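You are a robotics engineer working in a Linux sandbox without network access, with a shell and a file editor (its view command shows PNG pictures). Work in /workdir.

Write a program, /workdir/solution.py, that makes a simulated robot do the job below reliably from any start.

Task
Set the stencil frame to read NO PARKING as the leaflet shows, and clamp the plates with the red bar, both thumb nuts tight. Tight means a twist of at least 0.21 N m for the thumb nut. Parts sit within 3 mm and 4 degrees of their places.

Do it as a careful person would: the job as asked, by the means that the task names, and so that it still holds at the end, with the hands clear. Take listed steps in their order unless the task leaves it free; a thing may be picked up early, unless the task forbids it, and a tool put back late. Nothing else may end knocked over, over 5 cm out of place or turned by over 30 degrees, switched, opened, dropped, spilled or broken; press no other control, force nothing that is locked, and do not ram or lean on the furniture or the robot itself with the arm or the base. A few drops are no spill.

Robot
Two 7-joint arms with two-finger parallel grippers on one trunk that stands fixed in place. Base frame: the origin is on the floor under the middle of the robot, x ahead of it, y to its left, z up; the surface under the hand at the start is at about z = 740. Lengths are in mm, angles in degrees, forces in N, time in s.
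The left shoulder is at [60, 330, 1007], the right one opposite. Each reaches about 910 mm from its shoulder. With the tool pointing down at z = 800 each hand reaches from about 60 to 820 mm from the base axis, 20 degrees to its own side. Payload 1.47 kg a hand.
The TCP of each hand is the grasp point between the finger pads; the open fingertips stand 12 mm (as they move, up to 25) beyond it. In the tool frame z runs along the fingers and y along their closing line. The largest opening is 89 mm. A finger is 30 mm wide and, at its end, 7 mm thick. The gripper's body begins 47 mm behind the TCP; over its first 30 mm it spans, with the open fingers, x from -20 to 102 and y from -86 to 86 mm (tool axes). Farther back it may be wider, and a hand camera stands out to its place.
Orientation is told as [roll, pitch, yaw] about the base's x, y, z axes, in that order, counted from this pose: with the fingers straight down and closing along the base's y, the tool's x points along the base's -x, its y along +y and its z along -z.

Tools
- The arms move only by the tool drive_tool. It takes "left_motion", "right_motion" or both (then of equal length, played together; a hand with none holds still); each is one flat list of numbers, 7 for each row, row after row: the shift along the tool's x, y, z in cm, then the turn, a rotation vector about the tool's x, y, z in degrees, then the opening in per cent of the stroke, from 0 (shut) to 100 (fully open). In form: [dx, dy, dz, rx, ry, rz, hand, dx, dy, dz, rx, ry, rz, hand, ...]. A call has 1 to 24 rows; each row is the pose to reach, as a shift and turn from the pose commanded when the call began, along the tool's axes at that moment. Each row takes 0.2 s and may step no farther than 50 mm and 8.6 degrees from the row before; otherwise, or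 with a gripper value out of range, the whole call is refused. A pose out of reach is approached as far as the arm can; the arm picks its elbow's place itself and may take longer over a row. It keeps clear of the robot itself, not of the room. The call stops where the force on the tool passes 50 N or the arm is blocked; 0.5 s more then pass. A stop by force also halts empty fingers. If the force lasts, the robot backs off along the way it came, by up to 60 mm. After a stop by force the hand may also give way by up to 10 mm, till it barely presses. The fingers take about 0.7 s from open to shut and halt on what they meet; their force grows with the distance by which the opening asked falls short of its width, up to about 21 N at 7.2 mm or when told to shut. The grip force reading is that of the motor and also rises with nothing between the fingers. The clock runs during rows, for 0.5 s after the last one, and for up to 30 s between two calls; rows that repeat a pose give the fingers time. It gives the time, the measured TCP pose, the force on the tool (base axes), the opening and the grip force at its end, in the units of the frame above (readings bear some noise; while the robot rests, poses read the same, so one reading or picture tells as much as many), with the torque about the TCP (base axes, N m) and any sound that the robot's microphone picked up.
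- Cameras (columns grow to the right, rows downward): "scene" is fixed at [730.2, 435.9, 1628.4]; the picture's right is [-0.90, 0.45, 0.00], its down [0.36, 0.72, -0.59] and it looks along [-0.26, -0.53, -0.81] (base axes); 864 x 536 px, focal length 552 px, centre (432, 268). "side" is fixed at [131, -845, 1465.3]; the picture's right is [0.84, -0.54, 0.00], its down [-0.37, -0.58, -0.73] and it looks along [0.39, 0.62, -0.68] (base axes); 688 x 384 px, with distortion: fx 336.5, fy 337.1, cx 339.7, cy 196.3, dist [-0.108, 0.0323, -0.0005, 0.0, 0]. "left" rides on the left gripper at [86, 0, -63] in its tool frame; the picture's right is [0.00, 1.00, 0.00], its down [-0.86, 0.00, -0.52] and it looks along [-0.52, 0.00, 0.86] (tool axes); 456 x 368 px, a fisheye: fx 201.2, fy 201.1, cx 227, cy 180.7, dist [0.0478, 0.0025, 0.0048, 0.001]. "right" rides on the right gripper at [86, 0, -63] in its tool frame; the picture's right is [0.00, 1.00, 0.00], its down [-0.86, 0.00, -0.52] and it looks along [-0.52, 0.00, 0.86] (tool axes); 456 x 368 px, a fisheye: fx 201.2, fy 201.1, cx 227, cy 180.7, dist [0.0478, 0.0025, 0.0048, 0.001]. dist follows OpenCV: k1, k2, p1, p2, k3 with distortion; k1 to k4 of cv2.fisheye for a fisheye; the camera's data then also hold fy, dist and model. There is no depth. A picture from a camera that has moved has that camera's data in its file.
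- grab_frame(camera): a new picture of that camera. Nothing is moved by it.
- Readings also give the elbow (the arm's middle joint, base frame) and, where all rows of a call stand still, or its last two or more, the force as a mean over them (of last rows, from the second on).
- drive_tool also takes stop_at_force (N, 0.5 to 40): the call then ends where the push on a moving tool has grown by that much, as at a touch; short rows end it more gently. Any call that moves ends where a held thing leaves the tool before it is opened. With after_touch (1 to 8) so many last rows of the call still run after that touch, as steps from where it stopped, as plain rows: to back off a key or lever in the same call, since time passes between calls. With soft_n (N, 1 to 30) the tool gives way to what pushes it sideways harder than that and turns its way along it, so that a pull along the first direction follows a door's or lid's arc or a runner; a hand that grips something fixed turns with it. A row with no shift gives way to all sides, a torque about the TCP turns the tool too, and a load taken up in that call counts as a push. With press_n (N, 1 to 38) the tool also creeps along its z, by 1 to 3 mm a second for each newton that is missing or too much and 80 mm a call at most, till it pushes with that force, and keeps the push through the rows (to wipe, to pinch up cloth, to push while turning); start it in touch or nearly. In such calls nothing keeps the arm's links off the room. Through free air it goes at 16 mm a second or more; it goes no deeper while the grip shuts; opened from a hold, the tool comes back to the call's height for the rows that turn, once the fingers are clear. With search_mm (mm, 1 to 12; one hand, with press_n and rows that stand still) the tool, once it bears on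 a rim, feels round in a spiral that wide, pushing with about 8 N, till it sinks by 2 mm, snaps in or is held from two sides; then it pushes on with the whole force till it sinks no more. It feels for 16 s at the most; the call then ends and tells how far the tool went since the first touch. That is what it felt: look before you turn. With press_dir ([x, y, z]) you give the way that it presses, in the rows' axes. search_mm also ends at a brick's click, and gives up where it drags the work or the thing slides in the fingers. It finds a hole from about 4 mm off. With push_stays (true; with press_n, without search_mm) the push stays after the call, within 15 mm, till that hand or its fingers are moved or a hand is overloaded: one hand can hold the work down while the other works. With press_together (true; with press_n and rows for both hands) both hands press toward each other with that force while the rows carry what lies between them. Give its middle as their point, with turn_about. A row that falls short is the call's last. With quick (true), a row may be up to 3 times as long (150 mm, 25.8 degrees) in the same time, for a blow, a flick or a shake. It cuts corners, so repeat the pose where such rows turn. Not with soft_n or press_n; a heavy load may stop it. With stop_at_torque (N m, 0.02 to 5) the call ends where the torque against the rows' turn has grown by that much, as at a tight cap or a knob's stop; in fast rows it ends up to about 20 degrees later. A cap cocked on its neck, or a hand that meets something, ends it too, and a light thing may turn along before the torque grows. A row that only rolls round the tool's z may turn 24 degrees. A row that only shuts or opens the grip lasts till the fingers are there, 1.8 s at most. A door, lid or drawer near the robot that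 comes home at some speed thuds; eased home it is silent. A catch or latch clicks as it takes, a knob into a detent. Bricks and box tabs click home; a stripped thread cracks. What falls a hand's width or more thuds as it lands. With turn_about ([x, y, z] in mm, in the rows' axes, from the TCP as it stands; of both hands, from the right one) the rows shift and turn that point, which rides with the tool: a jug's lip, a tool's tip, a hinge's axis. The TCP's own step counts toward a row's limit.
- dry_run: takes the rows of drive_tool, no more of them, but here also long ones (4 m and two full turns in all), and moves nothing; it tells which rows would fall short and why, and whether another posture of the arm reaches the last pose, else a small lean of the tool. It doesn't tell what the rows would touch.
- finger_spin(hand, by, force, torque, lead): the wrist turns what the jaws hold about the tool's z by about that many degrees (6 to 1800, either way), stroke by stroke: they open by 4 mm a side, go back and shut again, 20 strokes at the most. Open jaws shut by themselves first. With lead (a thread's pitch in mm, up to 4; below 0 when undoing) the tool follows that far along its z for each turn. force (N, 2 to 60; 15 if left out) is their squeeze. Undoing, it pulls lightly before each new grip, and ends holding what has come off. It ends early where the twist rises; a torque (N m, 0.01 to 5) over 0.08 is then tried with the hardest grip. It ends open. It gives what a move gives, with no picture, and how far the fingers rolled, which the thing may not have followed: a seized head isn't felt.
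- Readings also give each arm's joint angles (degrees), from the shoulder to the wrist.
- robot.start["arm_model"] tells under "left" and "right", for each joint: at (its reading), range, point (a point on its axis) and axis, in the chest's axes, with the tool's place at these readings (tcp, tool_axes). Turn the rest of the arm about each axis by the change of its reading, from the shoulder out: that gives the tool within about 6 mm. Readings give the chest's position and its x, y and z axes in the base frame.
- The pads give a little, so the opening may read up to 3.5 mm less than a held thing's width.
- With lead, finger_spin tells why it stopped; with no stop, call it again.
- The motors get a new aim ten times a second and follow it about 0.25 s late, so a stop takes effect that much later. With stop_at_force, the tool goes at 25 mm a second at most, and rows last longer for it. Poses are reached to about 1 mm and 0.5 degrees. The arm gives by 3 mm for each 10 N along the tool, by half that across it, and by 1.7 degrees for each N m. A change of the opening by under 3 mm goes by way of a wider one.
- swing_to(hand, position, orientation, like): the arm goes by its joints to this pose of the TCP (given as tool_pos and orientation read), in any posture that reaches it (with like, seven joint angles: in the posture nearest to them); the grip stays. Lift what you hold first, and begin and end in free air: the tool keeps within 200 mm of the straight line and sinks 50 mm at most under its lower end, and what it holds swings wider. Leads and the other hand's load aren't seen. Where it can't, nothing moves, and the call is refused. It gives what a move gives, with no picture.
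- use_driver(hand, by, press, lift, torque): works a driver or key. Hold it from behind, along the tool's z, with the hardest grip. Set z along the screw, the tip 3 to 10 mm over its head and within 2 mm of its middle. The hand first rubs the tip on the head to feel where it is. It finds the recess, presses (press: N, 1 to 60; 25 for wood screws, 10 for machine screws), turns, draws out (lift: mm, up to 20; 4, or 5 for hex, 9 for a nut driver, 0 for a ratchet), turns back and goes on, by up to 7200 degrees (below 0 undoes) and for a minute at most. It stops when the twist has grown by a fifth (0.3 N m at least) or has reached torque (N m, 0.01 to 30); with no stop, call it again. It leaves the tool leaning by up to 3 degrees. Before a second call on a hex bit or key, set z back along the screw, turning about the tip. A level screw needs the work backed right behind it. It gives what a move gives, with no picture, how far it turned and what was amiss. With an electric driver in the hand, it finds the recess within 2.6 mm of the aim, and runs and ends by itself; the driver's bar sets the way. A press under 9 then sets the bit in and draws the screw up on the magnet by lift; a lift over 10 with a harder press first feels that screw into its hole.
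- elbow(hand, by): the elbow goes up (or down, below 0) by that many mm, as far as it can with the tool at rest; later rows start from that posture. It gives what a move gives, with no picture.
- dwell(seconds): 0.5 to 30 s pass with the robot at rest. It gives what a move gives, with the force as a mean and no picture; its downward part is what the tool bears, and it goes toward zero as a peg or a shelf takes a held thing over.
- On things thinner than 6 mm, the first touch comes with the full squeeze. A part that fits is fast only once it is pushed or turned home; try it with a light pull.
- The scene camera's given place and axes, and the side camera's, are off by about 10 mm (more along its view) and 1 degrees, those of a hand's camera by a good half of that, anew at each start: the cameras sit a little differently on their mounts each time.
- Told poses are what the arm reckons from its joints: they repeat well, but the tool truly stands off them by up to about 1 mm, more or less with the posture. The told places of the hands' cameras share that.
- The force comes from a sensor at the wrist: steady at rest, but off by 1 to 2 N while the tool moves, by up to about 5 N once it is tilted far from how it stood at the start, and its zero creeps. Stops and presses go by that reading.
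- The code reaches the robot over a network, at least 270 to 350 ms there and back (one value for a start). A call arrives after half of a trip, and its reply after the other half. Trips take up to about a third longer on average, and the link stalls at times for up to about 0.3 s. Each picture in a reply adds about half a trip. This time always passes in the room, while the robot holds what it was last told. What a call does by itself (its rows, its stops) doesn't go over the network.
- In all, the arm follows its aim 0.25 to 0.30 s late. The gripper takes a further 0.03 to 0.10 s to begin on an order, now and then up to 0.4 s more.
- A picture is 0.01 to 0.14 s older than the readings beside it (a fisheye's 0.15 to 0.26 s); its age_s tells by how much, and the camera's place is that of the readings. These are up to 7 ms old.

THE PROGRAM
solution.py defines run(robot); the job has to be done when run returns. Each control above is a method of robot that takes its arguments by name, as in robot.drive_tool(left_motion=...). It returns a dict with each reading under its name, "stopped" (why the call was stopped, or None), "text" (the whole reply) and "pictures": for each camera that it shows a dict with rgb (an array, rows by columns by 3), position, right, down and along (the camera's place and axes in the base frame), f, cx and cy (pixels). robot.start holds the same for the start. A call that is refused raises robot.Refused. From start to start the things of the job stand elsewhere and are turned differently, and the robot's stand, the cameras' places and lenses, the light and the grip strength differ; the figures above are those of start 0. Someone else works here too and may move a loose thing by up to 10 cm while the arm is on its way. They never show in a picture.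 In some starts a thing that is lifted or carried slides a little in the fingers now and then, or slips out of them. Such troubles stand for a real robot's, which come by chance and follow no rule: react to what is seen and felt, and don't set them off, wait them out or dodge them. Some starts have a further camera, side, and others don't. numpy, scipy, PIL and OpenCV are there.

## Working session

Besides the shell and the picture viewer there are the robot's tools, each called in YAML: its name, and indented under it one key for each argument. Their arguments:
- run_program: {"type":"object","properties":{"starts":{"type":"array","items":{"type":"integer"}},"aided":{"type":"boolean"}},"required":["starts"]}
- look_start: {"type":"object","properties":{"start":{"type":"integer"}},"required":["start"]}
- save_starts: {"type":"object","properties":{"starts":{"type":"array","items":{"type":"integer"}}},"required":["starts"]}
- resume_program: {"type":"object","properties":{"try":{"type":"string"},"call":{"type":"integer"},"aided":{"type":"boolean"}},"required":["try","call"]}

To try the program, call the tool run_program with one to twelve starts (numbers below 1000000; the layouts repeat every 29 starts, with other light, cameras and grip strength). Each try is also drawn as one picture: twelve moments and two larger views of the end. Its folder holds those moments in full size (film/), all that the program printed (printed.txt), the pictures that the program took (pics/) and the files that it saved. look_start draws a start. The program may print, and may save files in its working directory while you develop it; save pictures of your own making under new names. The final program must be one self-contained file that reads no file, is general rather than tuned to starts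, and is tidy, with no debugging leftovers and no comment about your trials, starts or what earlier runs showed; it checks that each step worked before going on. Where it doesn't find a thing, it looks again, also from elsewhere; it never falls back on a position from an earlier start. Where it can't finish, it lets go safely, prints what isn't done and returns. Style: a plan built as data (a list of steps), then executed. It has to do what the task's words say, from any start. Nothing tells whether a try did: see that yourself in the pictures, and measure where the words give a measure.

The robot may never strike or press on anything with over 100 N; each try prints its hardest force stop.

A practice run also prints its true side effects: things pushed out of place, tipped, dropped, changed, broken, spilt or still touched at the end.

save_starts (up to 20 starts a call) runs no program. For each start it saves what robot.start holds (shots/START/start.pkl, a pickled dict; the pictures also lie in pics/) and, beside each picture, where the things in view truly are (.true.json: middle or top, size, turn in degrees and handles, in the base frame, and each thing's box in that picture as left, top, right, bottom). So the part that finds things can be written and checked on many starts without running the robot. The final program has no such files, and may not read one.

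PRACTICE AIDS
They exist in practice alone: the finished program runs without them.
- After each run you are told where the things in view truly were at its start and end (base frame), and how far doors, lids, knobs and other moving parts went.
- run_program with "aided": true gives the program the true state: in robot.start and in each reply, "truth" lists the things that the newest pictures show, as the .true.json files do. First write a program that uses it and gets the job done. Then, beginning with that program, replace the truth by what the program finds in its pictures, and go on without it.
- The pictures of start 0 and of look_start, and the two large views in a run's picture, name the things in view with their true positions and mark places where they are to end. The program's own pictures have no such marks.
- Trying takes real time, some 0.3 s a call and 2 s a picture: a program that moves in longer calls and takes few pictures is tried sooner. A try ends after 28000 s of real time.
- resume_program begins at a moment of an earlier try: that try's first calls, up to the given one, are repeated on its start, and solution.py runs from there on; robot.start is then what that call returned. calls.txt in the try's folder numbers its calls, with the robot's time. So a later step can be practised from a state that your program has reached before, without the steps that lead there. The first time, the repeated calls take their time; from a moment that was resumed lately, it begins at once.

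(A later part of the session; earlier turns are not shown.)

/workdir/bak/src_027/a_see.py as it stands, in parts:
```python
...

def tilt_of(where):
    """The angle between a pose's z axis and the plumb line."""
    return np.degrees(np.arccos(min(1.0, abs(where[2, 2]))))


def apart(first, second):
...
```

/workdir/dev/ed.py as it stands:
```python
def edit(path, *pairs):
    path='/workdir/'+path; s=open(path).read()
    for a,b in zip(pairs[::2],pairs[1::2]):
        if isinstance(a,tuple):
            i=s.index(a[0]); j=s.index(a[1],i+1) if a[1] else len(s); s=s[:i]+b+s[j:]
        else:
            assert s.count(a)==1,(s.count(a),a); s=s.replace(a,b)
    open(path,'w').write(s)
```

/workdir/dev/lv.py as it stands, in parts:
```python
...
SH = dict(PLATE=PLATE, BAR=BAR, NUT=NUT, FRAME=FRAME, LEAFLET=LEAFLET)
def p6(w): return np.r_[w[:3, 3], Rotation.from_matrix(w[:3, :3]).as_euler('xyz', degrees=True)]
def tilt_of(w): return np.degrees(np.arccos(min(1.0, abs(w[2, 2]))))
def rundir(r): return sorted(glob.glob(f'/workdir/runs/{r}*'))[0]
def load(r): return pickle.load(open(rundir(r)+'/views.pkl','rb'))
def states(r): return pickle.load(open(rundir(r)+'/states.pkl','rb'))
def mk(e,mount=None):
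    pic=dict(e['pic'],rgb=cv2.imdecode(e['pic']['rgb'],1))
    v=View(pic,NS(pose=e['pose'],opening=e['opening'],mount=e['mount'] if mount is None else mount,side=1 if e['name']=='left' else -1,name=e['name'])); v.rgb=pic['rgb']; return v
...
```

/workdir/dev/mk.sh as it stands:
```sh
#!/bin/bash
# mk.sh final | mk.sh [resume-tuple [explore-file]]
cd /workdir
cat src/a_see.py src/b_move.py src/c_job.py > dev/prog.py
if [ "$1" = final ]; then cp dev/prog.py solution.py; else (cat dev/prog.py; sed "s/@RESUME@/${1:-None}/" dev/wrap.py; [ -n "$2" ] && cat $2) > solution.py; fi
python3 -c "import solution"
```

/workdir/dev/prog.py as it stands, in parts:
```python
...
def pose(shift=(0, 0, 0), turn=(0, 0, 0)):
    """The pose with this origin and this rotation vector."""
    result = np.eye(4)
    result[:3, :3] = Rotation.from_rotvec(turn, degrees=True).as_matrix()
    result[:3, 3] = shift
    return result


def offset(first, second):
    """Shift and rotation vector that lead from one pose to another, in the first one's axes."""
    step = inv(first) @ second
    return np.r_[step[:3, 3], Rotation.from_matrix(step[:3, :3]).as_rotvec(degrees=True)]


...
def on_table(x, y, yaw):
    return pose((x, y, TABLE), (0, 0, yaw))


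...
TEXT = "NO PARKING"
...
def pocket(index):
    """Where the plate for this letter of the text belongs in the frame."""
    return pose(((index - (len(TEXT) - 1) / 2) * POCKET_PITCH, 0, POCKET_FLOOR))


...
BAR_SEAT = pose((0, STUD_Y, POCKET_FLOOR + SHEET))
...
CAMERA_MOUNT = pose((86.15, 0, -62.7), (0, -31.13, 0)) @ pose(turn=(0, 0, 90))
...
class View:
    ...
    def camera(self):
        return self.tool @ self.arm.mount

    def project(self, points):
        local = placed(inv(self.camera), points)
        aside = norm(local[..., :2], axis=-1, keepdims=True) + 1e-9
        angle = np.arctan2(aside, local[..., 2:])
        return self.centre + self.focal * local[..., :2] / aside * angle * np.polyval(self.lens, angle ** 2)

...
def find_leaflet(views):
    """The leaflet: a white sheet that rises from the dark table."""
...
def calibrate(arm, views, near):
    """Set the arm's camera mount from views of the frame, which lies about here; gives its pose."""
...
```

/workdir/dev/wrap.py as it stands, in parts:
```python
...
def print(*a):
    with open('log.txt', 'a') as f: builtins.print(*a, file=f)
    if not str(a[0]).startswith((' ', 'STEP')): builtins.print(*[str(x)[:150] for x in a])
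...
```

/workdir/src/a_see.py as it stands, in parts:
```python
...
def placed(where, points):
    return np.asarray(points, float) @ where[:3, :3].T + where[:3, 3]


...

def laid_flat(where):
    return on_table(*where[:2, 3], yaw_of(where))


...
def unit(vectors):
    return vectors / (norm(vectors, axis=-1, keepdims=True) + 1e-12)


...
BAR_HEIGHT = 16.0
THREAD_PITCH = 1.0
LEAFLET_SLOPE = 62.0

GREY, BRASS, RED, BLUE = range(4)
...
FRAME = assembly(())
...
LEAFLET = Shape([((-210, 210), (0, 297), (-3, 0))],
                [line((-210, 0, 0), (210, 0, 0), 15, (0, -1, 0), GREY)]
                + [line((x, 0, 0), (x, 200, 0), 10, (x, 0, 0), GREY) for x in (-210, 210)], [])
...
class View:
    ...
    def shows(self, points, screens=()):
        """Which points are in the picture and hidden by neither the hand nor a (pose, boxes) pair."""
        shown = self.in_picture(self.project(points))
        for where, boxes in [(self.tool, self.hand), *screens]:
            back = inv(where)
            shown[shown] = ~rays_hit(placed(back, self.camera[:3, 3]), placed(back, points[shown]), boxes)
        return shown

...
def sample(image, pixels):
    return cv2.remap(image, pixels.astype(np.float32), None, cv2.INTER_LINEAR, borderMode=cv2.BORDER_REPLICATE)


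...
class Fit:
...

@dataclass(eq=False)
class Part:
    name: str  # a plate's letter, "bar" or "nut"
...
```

View /workdir/v/a.png

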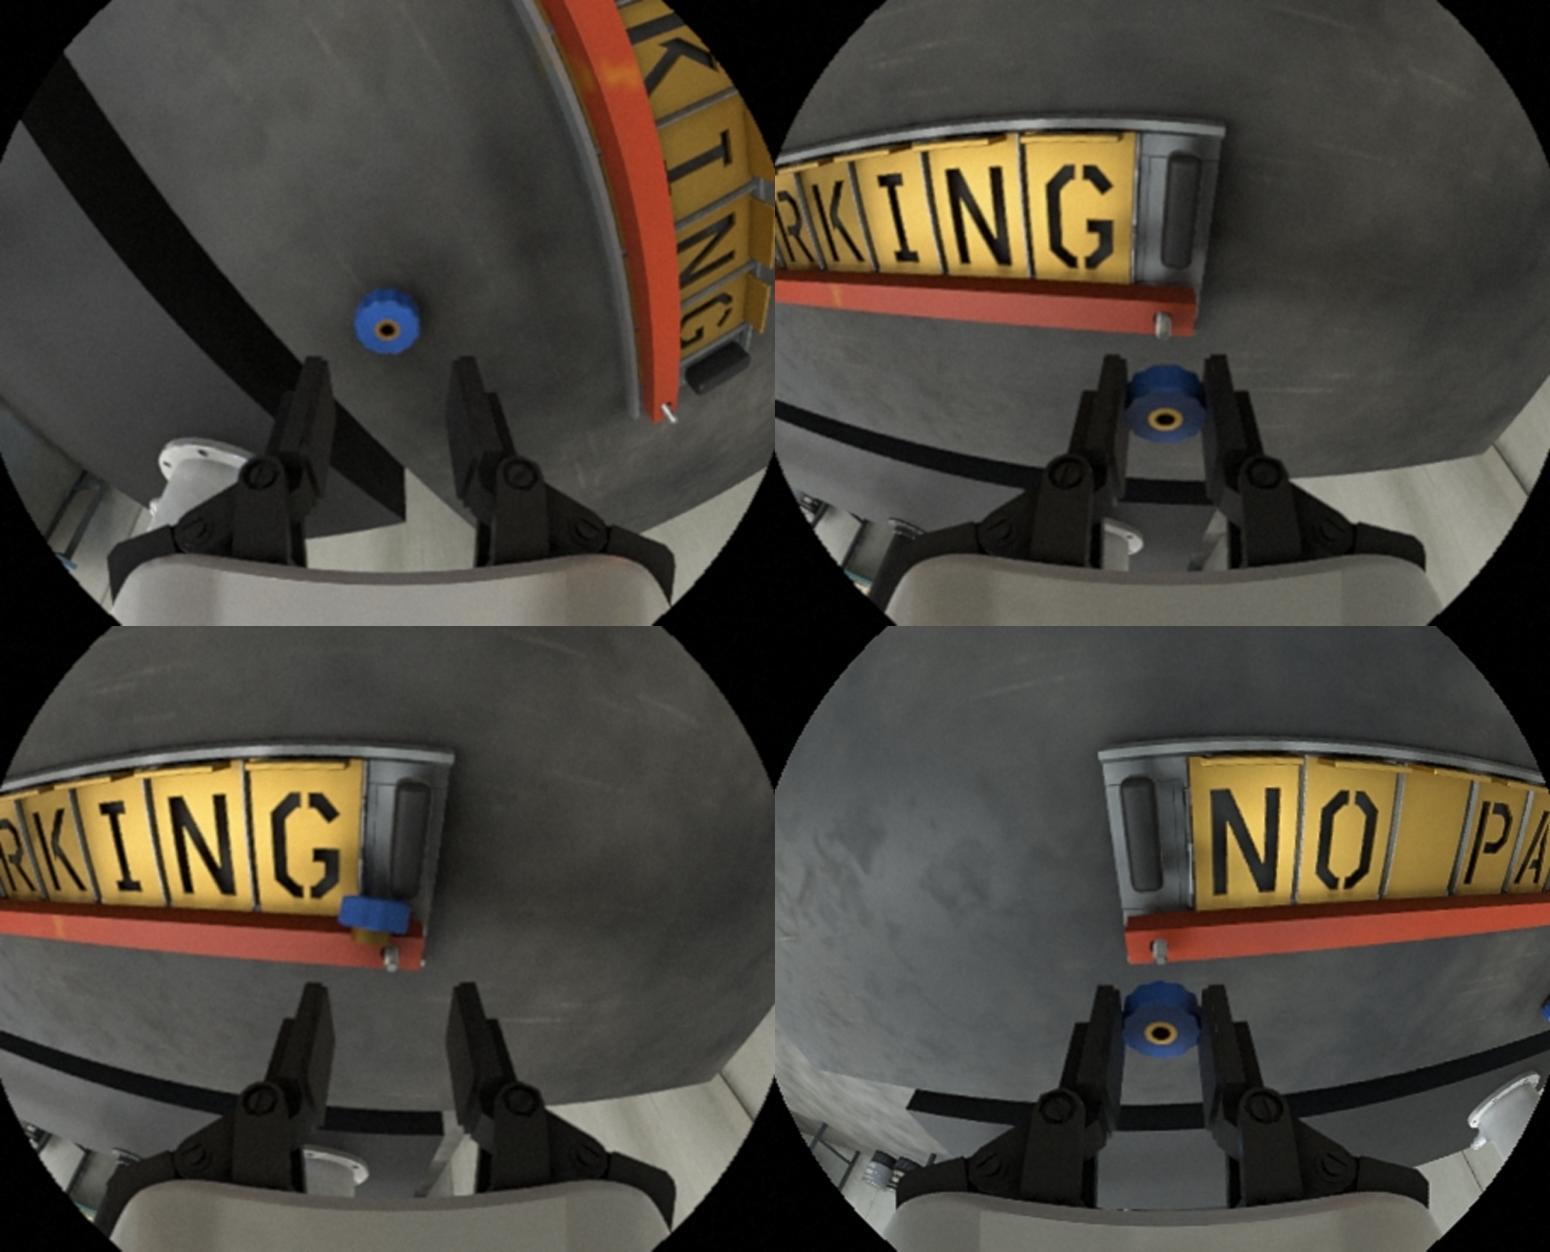

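View /workdir/v/b.png

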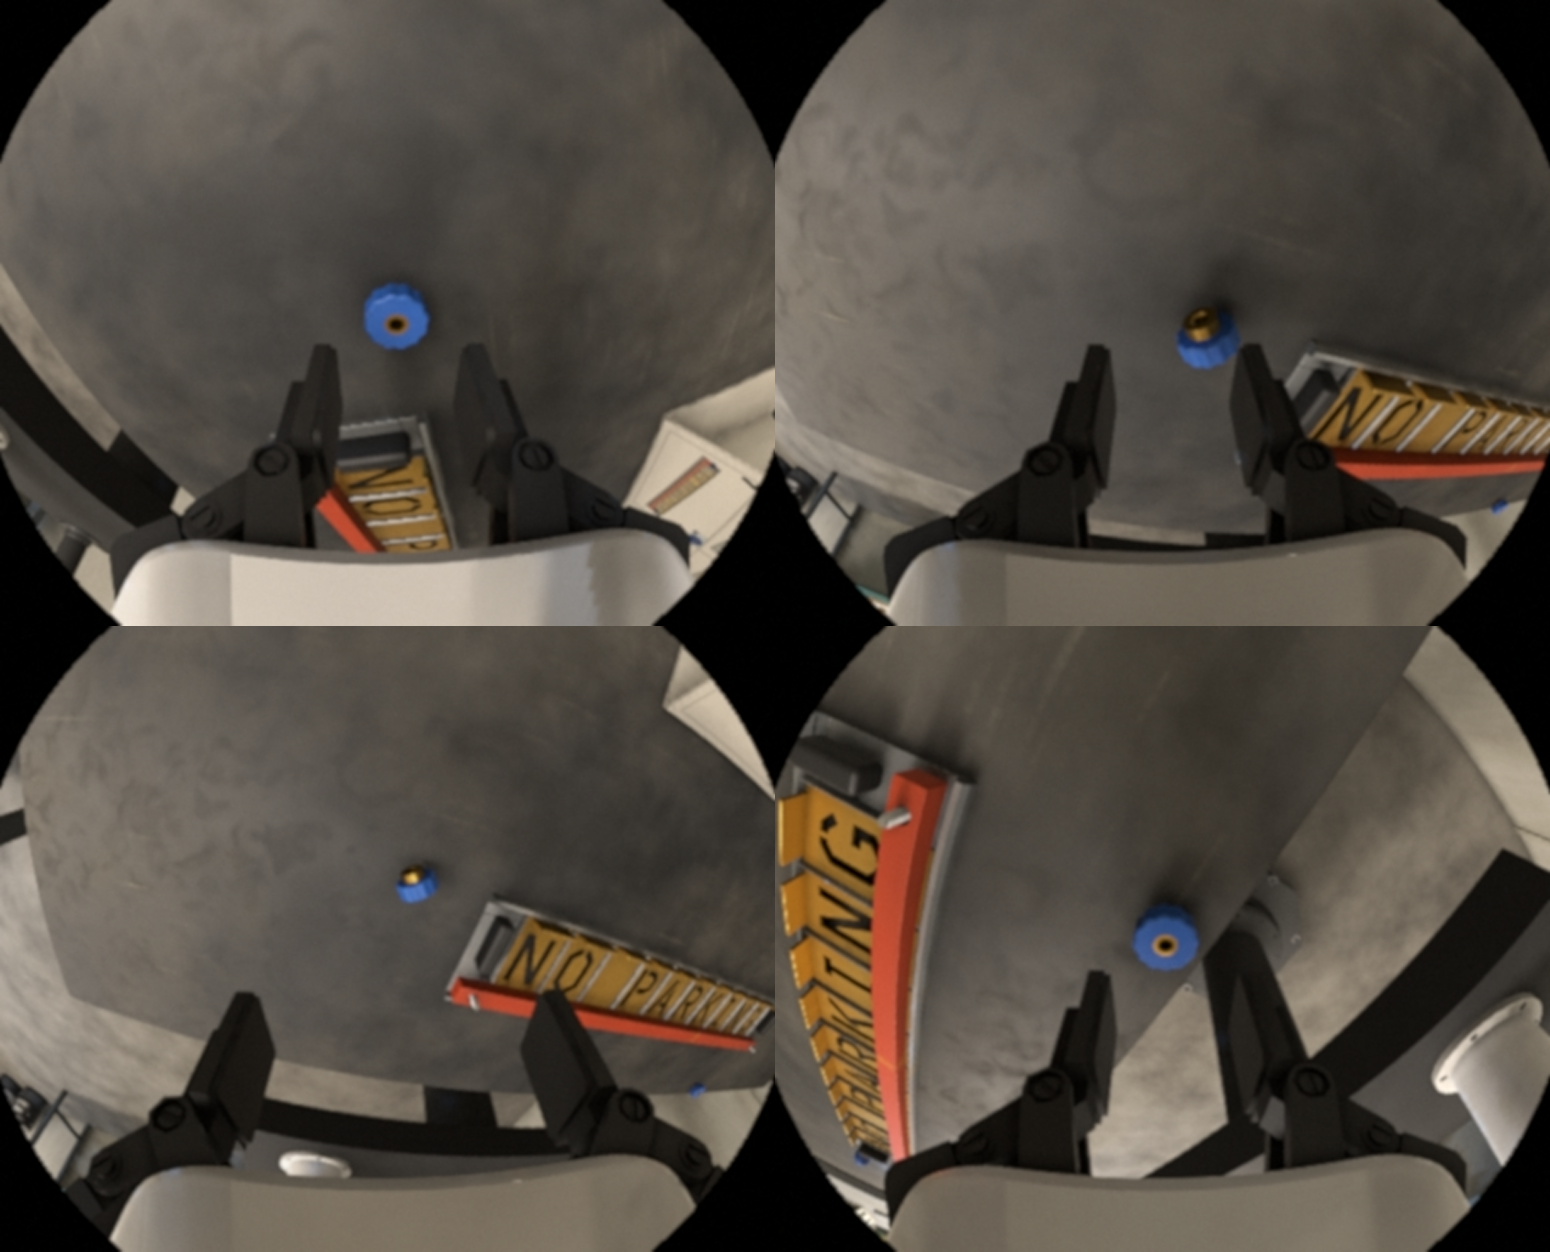

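```bash
cd /workdir && tail -42 runs/038_start381920/calls.txt | tr '\n' ';'; cat > dev/t50.py <<'E'
from lv import *
import json
def views_of(r, opening=88.9):
    out=[]
    for f in sorted(glob.glob(rundir(r)+'/pics/*.png'))[4:]:
        pic=json.load(open(f[:-4]+'.json')); n,name=f.split('/')[-1][:-4].split('_')
        pic['rgb']=cv2.imencode('.png',cv2.imread(f)[...,::-1])[1]
        ax=Rotation.from_matrix(np.c_[pic['right'],pic['down'],pic['along']])
        out.append(dict(pic=pic,name=name,pose=pose(pic['position'],ax.as_rotvec(degrees=True))@inv(CAMERA_MOUNT),opening=opening,mount=CAMERA_MOUNT,n=int(n),fits=[]))
    return out
for r,f0,f1 in (('038_start29026',(423,-118,-89),(423,-117,-89.1)),('038_start381920',(551,-25,-91),(550,-25,-91.4))):
    L=views_of(r); mounts=[]; V=[]
    for name,es in (('left',L[2:6]),('right',L[6:10])):
        vs=[mk(e) for e in es]; arm=vs[0].arm
        for v in vs: v.arm=arm
        fd=calibrate(arm,vs,on_table(*f0)); print(r,name,fd.support,p6(fd.pose),offset(CAMERA_MOUNT,arm.mount)); mounts.append(arm.mount); V+=vs
    for e in L:
        e['mount']=mounts[e['name']=='right']
        if e['pose'][2,3]<850: e['opening']=42
    pickle.dump(L,open(rundir(r)+'/views.pkl','wb'))
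    fr=on_table(*f1); fitted={i:(c,'PLATE',fr@pocket(i)) for i,c in enumerate(TEXT)}; fitted['bar']=('bar','BAR',fr@BAR_SEAT)
    s=dict(frame=fr,leaflet=find_leaflet(V).pose,loose=[],fitted=fitted,mounts=mounts,grips=[42,42],calls=0)
    pickle.dump({0:s},open(rundir(r)+'/states.pkl','wb'))
    print([(i,e['n']) for i,e in enumerate(L)][46:66])
E
cd dev && python3 t50.py; grep grab ../runs/038_start381920/calls.txt | sed -n '47,66p' | awk '{printf $1" "}'
```

```text
432 1195.1 s grab_frame;433 1201.2 s drive_tool;434 1201.5 s grab_frame;435 1207.0 s drive_tool;436 1207.5 s grab_frame;437 1210.9 s elbow;438 1215.2 s drive_tool;439 1215.4 s grab_frame;440 1219.9 s drive_tool;441 1220.3 s grab_frame;442 1227.2 s drive_tool;443 1227.5 s grab_frame;444 1233.9 s drive_tool;445 1234.2 s grab_frame;446 1242.7 s drive_tool;447 1245.2 s drive_tool;448 1245.5 s grab_frame;449 1249.2 s drive_tool;450 1249.6 s grab_frame;451 1256.3 s drive_tool;452 1259.8 s drive_tool;453 1260.1 s grab_frame;454 1265.3 s drive_tool;455 1265.7 s grab_frame;456 1272.8 s drive_tool;457 1275.3 s drive_tool;458 1275.6 s grab_frame;459 1279.5 s drive_tool;460 1282.8 s drive_tool;461 1283.2 s grab_frame;462 1290.8 s drive_tool;463 1294.4 s drive_tool;464 1294.8 s grab_frame;465 1300.7 s drive_tool;466 1301.0 s grab_frame;467 1307.6 s drive_tool;468 1308.7 s drive_tool;469 1309.8 s drive_tool;470 1310.9 s drive_tool;471 1312.1 s drive_tool;472 1313.3 s drive_tool;473 1314.4 s drive_tool;038_start29026 left 0.8955495004541326 [ 422.61 -117.6   740.      0.      0.    -88.98] [ 1.27  1.42 -0.79  0.02 -0.29  0.19]
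038_start29026 right 0.901394422310757 [ 424.66 -117.9   740.      0.      0.    -89.22] [-0.63 -0.53 -1.59 -0.64 -0.38 -0.09]
[(46, 213), (47, 214), (48, 221), (49, 222), (50, 225), (51, 231), (52, 241), (53, 243), (54, 250), (55, 256), (56, 258), (57, 264), (58, 272), (59, 275), (60, 278), (61, 282), (62, 284), (63, 286), (64, 289), (65, 293)]
038_start381920 left 0.8433981576253838 [549.88 -23.71 740.     0.     0.   -91.48] [-4.73  6.19 -2.45  0.17  0.18  0.51]
038_start381920 right 0.852157943067034 [549.61 -25.32 740.     0.     0.   -91.48] [ 2.22 -3.86 -4.09 -0.44  0.16  0.01]
[(46, 215), (47, 219), (48, 221), (49, 223), (50, 225), (51, 231), (52, 232), (53, 238), (54, 239), (55, 243), (56, 250), (57, 252), (58, 254), (59, 261), (60, 270), (61, 272), (62, 279), (63, 286), (64, 288), (65, 290)]
181 184 186 188 190 195 196 202 203 206 213 215 217 223 231 233 239 245 247 249 
```

```bash
cd /workdir/dev && python3 - <<'E'
from lv import *
L=load('032_start1185')
print([(i,e['who'],e['name'][0],np.round(e['pose'][:3,3]).astype(int).tolist()) for i,e in enumerate(L[:20])])
E
grep -hE "fell short" ../runs/0{11,14,15,16,20,27,28,30,31,32}_*/log.txt | cut -c1-80; grep -l "fell short" ../runs/0{11,14,15,16,20,27,28,30,31,32}_*/log.txt
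```

```text
[(0, 'pick', 'l', [430, 255, 815]), (1, 'carry', 'l', [436, 188, 832]), (2, 'pick', 'l', [455, 130, 825]), (3, 'pick', 'l', [454, 130, 815]), (4, 'look_round', 'l', [455, 129, 911]), (5, 'pick', 'l', [436, 187, 815]), (6, 'carry', 'l', [459, 150, 831]), (7, 'pick', 'l', [455, 129, 825]), (8, 'pick', 'l', [454, 130, 815]), (9, 'look_round', 'l', [455, 130, 910]), (10, 'seek', 'l', [626, 279, 940]), (11, 'seek', 'l', [526, -80, 940]), (12, 'pick', 'r', [518, -511, 815]), (13, 'carry', 'r', [500, 121, 832]), (14, 'pick', 'l', [454, 129, 825]), (15, 'pick', 'l', [455, 130, 815]), (16, 'look_round', 'l', [454, 130, 910]), (17, 'seek', 'l', [627, 280, 940]), (18, 'seek', 'l', [526, -81, 940]), (19, 'seek', 'l', [496, 290, 940])]
set the second nut on its stud: the right arm fell short
set plate 6, 'R': the left arm fell short
../runs/015_start18/log.txt
../runs/027_start63/log.txt
```

```bash
cd /workdir && for f in runs/015_start18/log.txt runs/027_start63/log.txt; do grep -B5 -A4 "fell short" $f | grep -v " fit " | cut -c1-230; echo; done; cd dev; python3 - <<'E'
from lv import *
L=load('038_start381920')
print([(e['name'][0],np.round(e['pose'][:3,3]).astype(int).tolist()) for e in L[-22:]])
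ims=[]
for r,i,p in (('032_start1185',8,(458,187,749)),('032_start1185',7,(458,187,749)),('032_start1185',15,(499,88,756)),('032_start1185',14,(499,88,756)),('038_start381920',56,(608,325,754)),('038_start381920',57,(608,325,754)),('038_start29026',58,(410,-379,768)),('038_start29026',56,(268,-245,749))):
    v=mk(load(r)[i]); c=v.project(np.array(p,float)); d=norm(v.camera[:3,3]-p)
    im=cv2.getRectSubPix(v.rgb[...,::-1].copy(),(60,60),tuple(c)); ims.append(cv2.resize(im,None,fx=6,fy=6,interpolation=cv2.INTER_CUBIC)); print(r,i,'px/mm',6*201/d)
cv2.imwrite('/workdir/v/a.png',np.vstack([np.hstack(ims[:4]),np.hstack(ims[4:])]))
E
grep -h "seek>" ../runs/032_start1185/log.txt | head -3 | cut -c1-200;  grep -h "go>travel" ../runs/032_start1185/log.txt | grep " r \[" | sed -E 's/ F\[.* q/ q/' | sed -n '10,36p' | cut -c1-200
```

```text
   miss r [ 0.02 -0.11 -0.32  0.1  -0.    0.31]
  c325 t812.9 drive pick>take>set_grip r [406.4, -416.1, 795.9] [0.0, -0.1, -161.9] F[-2.1, 5.9, 2.5] T[-0.19, -0.06, 0.01] o28.0/27.9 q[-18  -2   4 152   0  30 -32] 
   miss r [-0.58  1.61  0.03 -0.01 -0.1   0.06]
  c326 t814.4 drive lift>move>follow r [404.3, -415.4, 835.3] [0.3, -0.5, -161.9] F[0.3, 5.9, -8.4] T[-0.48, -0.17, -0.01] o28.0/27.4 q[-18  -9   4 151   0  38 -32] 
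   miss r [-2.6   2.07 -5.58  0.29 -0.49  0.05]
set the second nut on its stud: the right arm fell short
  c327 t815.5 drive lift>move>follow r [404.9, -415.6, 841.4] [0.3, -0.4, -161.9] F[0.4, 5.8, -8.4] T[-0.48, -0.16, -0.01] o28.3/27.9 q[-18 -10   4 150   0  40 -32] 
   miss r [ 0.6 -0.2  0.5 -0.   0.1 -0. ]
  c328 t816.9 drive go>travel>follow r [406.9, -416.1, 840.8] [0.1, -0.3, -161.7] F[0.2, 5.3, -8.1] T[-0.34, -0.17, 0.02] o28.3/27.8 q[-17  -9   4 150   0  39 -32] 
   miss r [ 0.5  0.  -0.1  0.1 -0.2  0.2]

set plate 6, 'R': the move was stopped: stopped in row 10 (left hand): the held thing left the tool; the commanded pose is now the measured one
  c132 t279.6 drive lift>move>follow l [677.2, 17.5, 829.4] [0.0, -10.0, -140.0] F[0.4, -0.2, -0.6] T[0.02, 0.06, 0.0] o0.0/22.5 q[ 30  63 -17  43  24  81  57] 
   miss l [ 1.    3.51 -0.34  0.05  0.02 -1.19]
  c133 t283.4 drive park>travel>follow l [398.3, 435.8, 909.5] [-0.2, 0.0, 135.7] F[0.3, -0.1, -0.1] T[0.01, 0.04, 0.0] o0.0/22.0 q[ 15 -21 -31 145 -13  54 -51] 
   miss l [ 8.3   7.86 -0.5  -0.2   0.   -0.83]
set plate 6, 'R': the left arm fell short
  c134 t288.8 drive go>travel>follow r [671.7, 10.8, 820.5] [-0.4, 5.2, -139.9] F[0.3, 0.1, 0.2] T[-0.02, 0.03, 0.0] o22.1/0.0 q[25 52  7 65 -4 58 -9] 
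   miss r [-0.28  0.47  1.46 -0.4   0.2  -0.1 ]
  c135 view 33 right pick

[('l', [549, 406, 939]), ('l', [489, 276, 940]), ('r', [680, -445, 940]), ('r', [580, -85, 940]), ('r', [550, -455, 941]), ('r', [490, -325, 940]), ('l', [570, 246, 999]), ('l', [559, 45, 929]), ('l', [540, 216, 879]), ('l', [559, 356, 929]), ('r', [570, -295, 1000]), ('r', [560, -95, 930]), ('r', [539, -264, 881]), ('r', [560, -405, 931]), ('l', [679, 396, 940]), ('l', [579, 35, 940]), ('l', [550, 406, 939]), ('l', [489, 276, 940]), ('r', [680, -445, 940]), ('r', [580, -85, 940]), ('r', [550, -455, 941]), ('r', [490, -324, 940])]
032_start1185 8 px/mm 7.437675363019109
032_start1185 7 px/mm 8.512036890816837
032_start1185 15 px/mm 9.359687574074636
032_start1185 14 px/mm 8.576983997725472
038_start381920 56 px/mm 7.605893091881024
038_start381920 57 px/mm 4.976412223806334
038_start29026 58 px/mm 8.444302729156005
038_start29026 56 px/mm 7.7269542642588505
  c249 t546.3 elbow seek>go>travel l [526.1, -80.6, 940.4] [0.1, 0.0, -6.3] F[-0.2, -0.7, -0.3] T[0.12, -0.04, 0.01] o88.9/0.0 q[  20   34   30   78  -17   72 -135] 
  c303 t707.3 elbow seek>go>travel l [390.1, 428.7, 910.0] [0.0, -0.2, 136.6] F[-0.4, -0.8, -0.5] T[0.11, -0.06, 0.01] o88.9/0.0 q[  4 -21 -20 147  -9  54 -53] 
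  c342 t823.9 elbow seek>go>travel l [390.4, 429.7, 909.5] [0.0, 0.0, 136.5] F[-0.7, -0.8, -0.3] T[0.11, -0.11, 0.01] o88.9/0.0 q[  7 -22 -23 147 -10  54 -52] 
  c278 t633.5 drive go>travel>follow r [486.1, -381.1, 880.1] [-0.1, -0.1, 173.1] q[  5  -1 -12 133   0  48   0] 
  c280 t639.6 drive go>travel>follow r [506.6, -521.1, 929.5] [0.0, -0.1, 66.8] q[ -3   6 -21 117   2  58  88] 
  c292 t676.8 drive go>travel>follow r [595.2, -550.4, 937.5] [-0.1, -0.1, -119.7] q[-20  22  -3  92   1  65 -84] 
  c293 t679.5 drive go>travel>follow r [626.3, -560.1, 940.0] [-0.2, 0.0, -56.8] q[ -27   29    7   82   -4   69 -143] 
  c296 t686.5 drive go>travel>follow r [526.2, -200.2, 940.2] [0.0, -0.3, -19.3] q[  -8    4   24  117   -2   59 -143] 
  c298 t694.0 drive go>travel>follow r [540.9, -437.7, 939.9] [-0.3, -0.1, 163.1] q[-16   6   3 114   0  60   4] 
  c299 t697.7 drive go>travel>follow r [496.3, -570.3, 939.9] [0.0, -0.3, 61.3] q[-19   7 -10 113   2  60  89] 
  c301 t703.5 drive go>travel>follow r [436.7, -440.0, 940.4] [0.1, 0.1, 163.9] q[-10 -13  -6 135  -2  58   1] 
  c313 t737.7 drive go>travel>follow r [517.0, -410.6, 999.4] [0.0, 0.2, -44.9] q[   2   -2  -12  114    0   68 -145] 
  c315 t742.6 drive go>travel>follow r [506.4, -210.4, 929.8] [-0.2, -0.1, -65.0] q[  14    1    1  122    0   57 -100] 
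  c317 t749.8 drive go>travel>follow r [486.2, -380.3, 879.8] [0.0, 0.0, 173.1] q[  2  -1  -9 133   0  48   0] 
  c319 t756.0 drive go>travel>follow r [506.7, -520.8, 929.6] [-0.1, -0.1, 66.6] q[ -5   5 -18 117   2  58  89] 
  c331 t793.7 drive go>travel>follow r [594.4, -550.5, 937.1] [-0.3, 0.0, -119.7] q[-22  22  -1  92   0  65 -83] 
  c332 t796.3 drive go>travel>follow r [625.9, -560.2, 938.9] [-0.1, 0.1, -57.2] q[ -28   29    8   82   -4   69 -142] 
  c335 t803.8 drive go>travel>follow r [525.7, -200.3, 939.7] [-0.2, -0.2, -19.5] q[ -10    5   26  117   -3   59 -143] 
  c337 t811.1 drive go>travel>follow r [540.9, -438.0, 940.1] [-0.2, -0.1, 163.1] q[-17   6   4 114   0  60   4] 
  c338 t814.7 drive go>travel>follow r [495.9, -571.2, 939.6] [0.3, 0.1, 61.0] q[-20   7  -9 113   1  60  89] 
  c340 t820.2 drive go>travel>follow r [436.1, -440.3, 940.1] [0.1, 0.3, 163.7] q[-12 -13  -4 136  -1  57   1] 
  c352 t855.1 drive go>travel>follow r [516.6, -409.7, 999.6] [0.1, -0.2, -44.9] q[   1   -2  -11  114   -1   68 -145] 
  c354 t860.0 drive go>travel>follow r [506.0, -210.1, 929.9] [-0.1, -0.2, -64.9] q[  13    1    2  122    0   57 -100] 
  c356 t867.3 drive go>travel>follow r [485.8, -380.4, 879.8] [-0.2, -0.1, 173.1] q[  2  -1  -8 133   0  48   0] 
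  c358 t873.6 drive go>travel>follow r [506.1, -520.5, 930.0] [0.0, -0.1, 66.7] q[ -6   5 -18 117   2  58  89] 
  c370 t911.7 drive go>travel>follow r [593.7, -549.7, 937.4] [-0.1, 0.0, -119.9] q[-22  22   0  93   0  65 -83] 
  c371 t914.3 drive go>travel>follow r [626.4, -560.4, 940.2] [-0.1, 0.2, -57.1] q[ -29   30    9   82   -5   69 -142] 
  c374 t921.8 drive go>travel>follow r [525.9, -200.4, 939.3] [0.2, -0.1, -19.5] q[ -11    5   27  117   -2   59 -143] 
  c376 t929.1 drive go>travel>follow r [541.0, -438.3, 940.3] [-0.2, 0.0, 163.1] q[-18   6   5 114   0  60   4] 
  c377 t932.8 drive go>travel>follow r [496.3, -570.4, 939.7] [0.0, -0.1, 61.2] q[-21   7  -8 113   1  60  89] 
```

View /workdir/v/a.png

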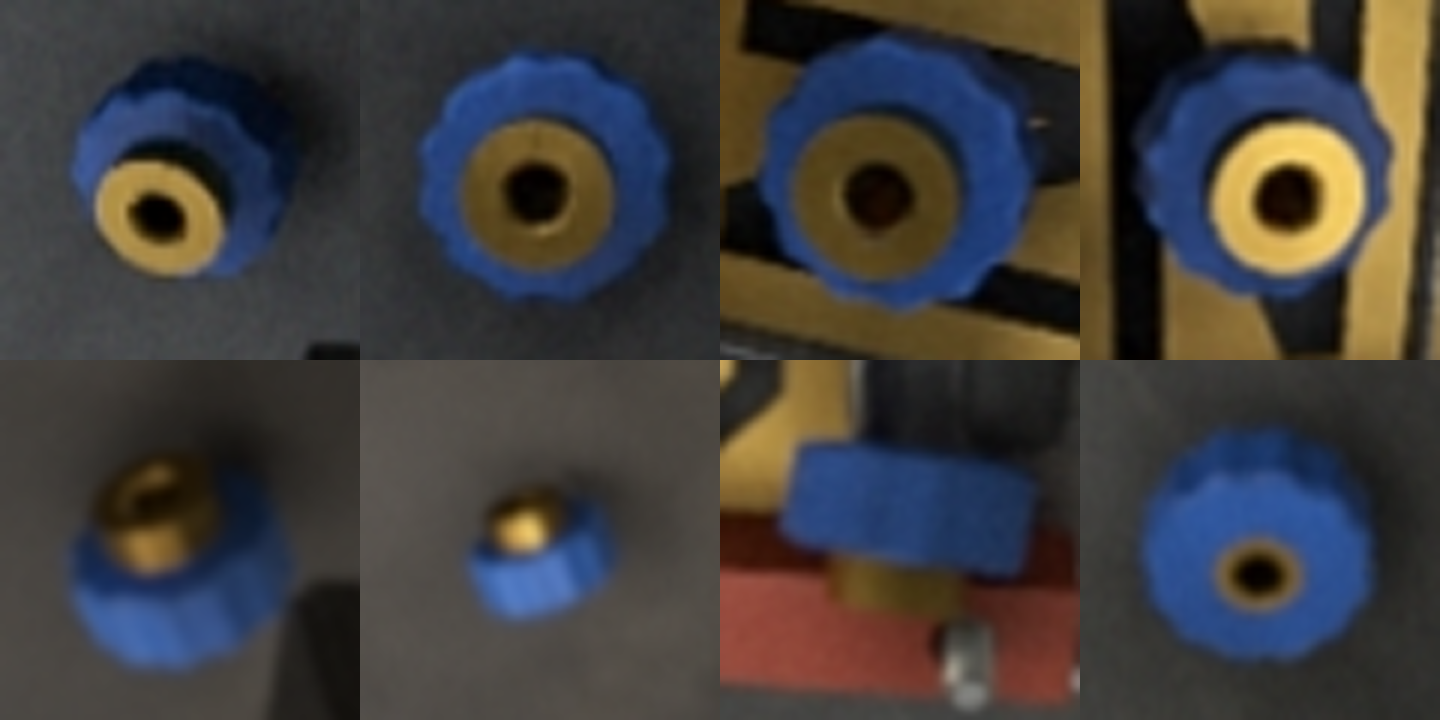

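```bash
cd /workdir/dev && python3 - <<'E'
from ed import edit
import os; os.chdir('/workdir')
edit('src/a_see.py', '''def laid_flat(where):''', '''def tilt_of(where):
    return np.degrees(np.arctan2(norm(where[:2, 2]), where[2, 2]))


def laid_flat(where):''',
'''THREAD_PITCH = 1.0
''', '''THREAD_PITCH = 1.0
KNOB = pose((0, 0, 12.4))  # the middle of a nut's blue knob
''',
'''@dataclass(eq=False)
class Part:''', '''def knob_picture(where, eye, points):
    """How blue a nut at this pose looks from the eye through a grid of points."""
    back = inv(where)
    eye, way = placed(back, eye), (points - eye) @ back[:3, :3].T + 1e-9
    nearest = -(way[..., :2] @ eye[:2]) / np.square(way[..., :2]).sum(-1)

    def disc(radius, *faces):
        reach = np.clip(nearest, *np.sort([(face - eye[2]) / way[..., 2] for face in faces], axis=0))
        return np.clip(0.5 + radius - norm(eye[:2] + reach[..., None] * way[..., :2], axis=-1), 0, 1)

    brass = disc(5.2, 18, 18) if eye[2] > 7 else disc(8, 0, 7)
    return cv2.GaussianBlur(disc(13.5, 7, 17.8) * (1 - brass), (0, 0), 1)


def match_knob(guess, views, screens):
    """The nut that lies about here, in whatever attitude its blue patch in the pictures calls for."""
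    middle, patches = (guess @ KNOB)[:3, 3], []
    for view in views:
        eye = view.camera[:3, 3]
        points = middle + np.dstack(np.mgrid[-36:37, -36:37]) @ np.linalg.svd([middle - eye])[2][1:]
        blue = sample(view.colours[BLUE] / view.light, view.project(points))
        blue = cv2.GaussianBlur(np.clip(3 * blue / max(0.25, np.percentile(blue, 97)) - 1.2, 0, 1), (0, 0), 1)
        shown = view.shows(points.reshape(-1, 3), screens).reshape(blue.shape)
        patches.append((eye, points, shown, blue[shown]))
    seen = np.concatenate([blue for *_, blue in patches])

    def posed(values):
        turn = Rotation.align_vectors(values[3:], guess[:3, 2])[0] * Rotation.from_matrix(guess[:3, :3])
        return pose(middle + values[:3], turn.as_rotvec(degrees=True)) @ inv(KNOB)

    def misses(values):
        where = posed(values)
        drawn = np.concatenate([knob_picture(where, eye, points)[shown] for eye, points, shown, _ in patches])
        return np.r_[drawn - seen, values[2] / 8, norm(values[3:]) - 20]

    axes = [axis for axis in product((-1, 0, 1), repeat=3) if np.count_nonzero(axis) % 2]
    best = min((least_squares(misses, np.r_[0, 0, 0, 20 * unit(axis)], ftol=1e-3, max_nfev=25) for axis in axes),
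               key=lambda result: result.cost)
    return Fit(posed(best.x), 1 - np.abs(best.fun[:-2]).sum() / max(seen.sum(), 1) if seen.sum() > 150 else 0.0)


@dataclass(eq=False)
class Part:''')
E
cd /workdir; dev/mk.sh; cd dev; cat > t51.py <<'E'
from lv import *
import time
def scr(r):
    s=list(states(r if r[:3]!='032' else '031_start1185').items()); s=dict(s).get(14,s[0][1])
    return [(s['leaflet'],LEAFLET.boxes),(s['frame'],FRAME.screens)]+[(t[2],SH[t[1]].boxes) for t in s['fitted'].values()]
rng=np.random.default_rng(0)
for r,iis,p in (('032_start1185',([8],[7],[7,8],[9],[10]),(458,187,749)),('032_start1185',([15],[14],[14,15],[16]),(499,88,756)),('038_start381920',([56],[57],[56,57]),(608,325,754)),('038_start29026',([58],[63],[64],[65],[58,64]),(410,-379,768)),('038_start29026',([56],),(268,-245,749))):
    L=load(r)
    for ii in iis:
        t=time.time(); f=match_knob(on_table(*(p[:2]+rng.normal(0,4,2)),0),[mk(L[i]) for i in ii],scr(r))
        print(r,ii,f'{f.support:.2f} tilt {tilt_of(f.pose):.0f}',f.pose[:3,2],placed(f.pose,(0,0,9))-p,f'{time.time()-t:.1f}s')
E
sed -i '/^def tilt_of/d' lv.py; python3 t51.py
```

```text
032_start1185 [8] 0.91 tilt 174 [ 0.1  -0.05 -0.99] [ 3.57 -2.62  6.97] 1.8s
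032_start1185 [7] 0.91 tilt 178 [-0.01  0.03 -1.  ] [1.93 1.16 8.25] 1.4s
032_start1185 [7, 8] 0.82 tilt 177 [ 0.05  0.01 -1.  ] [ 0.75 -0.21  2.15] 6.0s
032_start1185 [9] 0.86 tilt 178 [ 0.03 -0.02 -1.  ] [ 5.43 -3.3  15.07] 2.0s
032_start1185 [10] 0.00 tilt 125 [-0.58 -0.58 -0.58] [-0.85 -3.1   5.36] 0.1s
032_start1185 [15] 0.85 tilt 179 [-0.01 -0.02 -1.  ] [ 0.23 -0.8   3.  ] 1.6s
032_start1185 [14] 0.75 tilt 170 [ 0.04  0.17 -0.98] [2.23 0.67 5.79] 2.1s
032_start1185 [14, 15] 0.77 tilt 176 [-0.01  0.07 -1.  ] [ 0.5  -0.59  1.89] 3.2s
032_start1185 [16] 0.82 tilt 178 [-0.01  0.04 -1.  ] [-0.5  -2.24  9.65] 1.1s
038_start381920 [56] 0.93 tilt 85 [-0.8  -0.6   0.09] [1.13 2.02 4.3 ] 2.1s
038_start381920 [57] 0.92 tilt 88 [-0.79 -0.62  0.03] [2.31 2.28 9.81] 2.1s
038_start381920 [56, 57] 0.88 tilt 89 [-0.79 -0.61  0.02] [-0.8   0.79  1.69] 3.8s
038_start29026 [58] 0.96 tilt 57 [-0.84  0.03  0.55] [ 6.38 -1.06 -3.77] 2.3s
038_start29026 [63] 0.00 tilt 125 [-0.58 -0.58 -0.58] [ -1.01  -1.72 -13.64] 0.1s
038_start29026 [64] 0.85 tilt 108 [ 0.95 -0.09 -0.31] [0.97 5.73 4.65] 2.3s
038_start29026 [65] 0.88 tilt 111 [ 0.93 -0.14 -0.35] [ 1.88  3.85 -5.56] 2.1s
038_start29026 [58, 64] 0.86 tilt 112 [ 0.92 -0.09 -0.38] [ 1.69 -0.21 -0.96] 4.4s
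038_start29026 [56] 0.94 tilt 1 [ 0.01 -0.02  1.  ] [2.36 4.53 5.69] 1.6s
```

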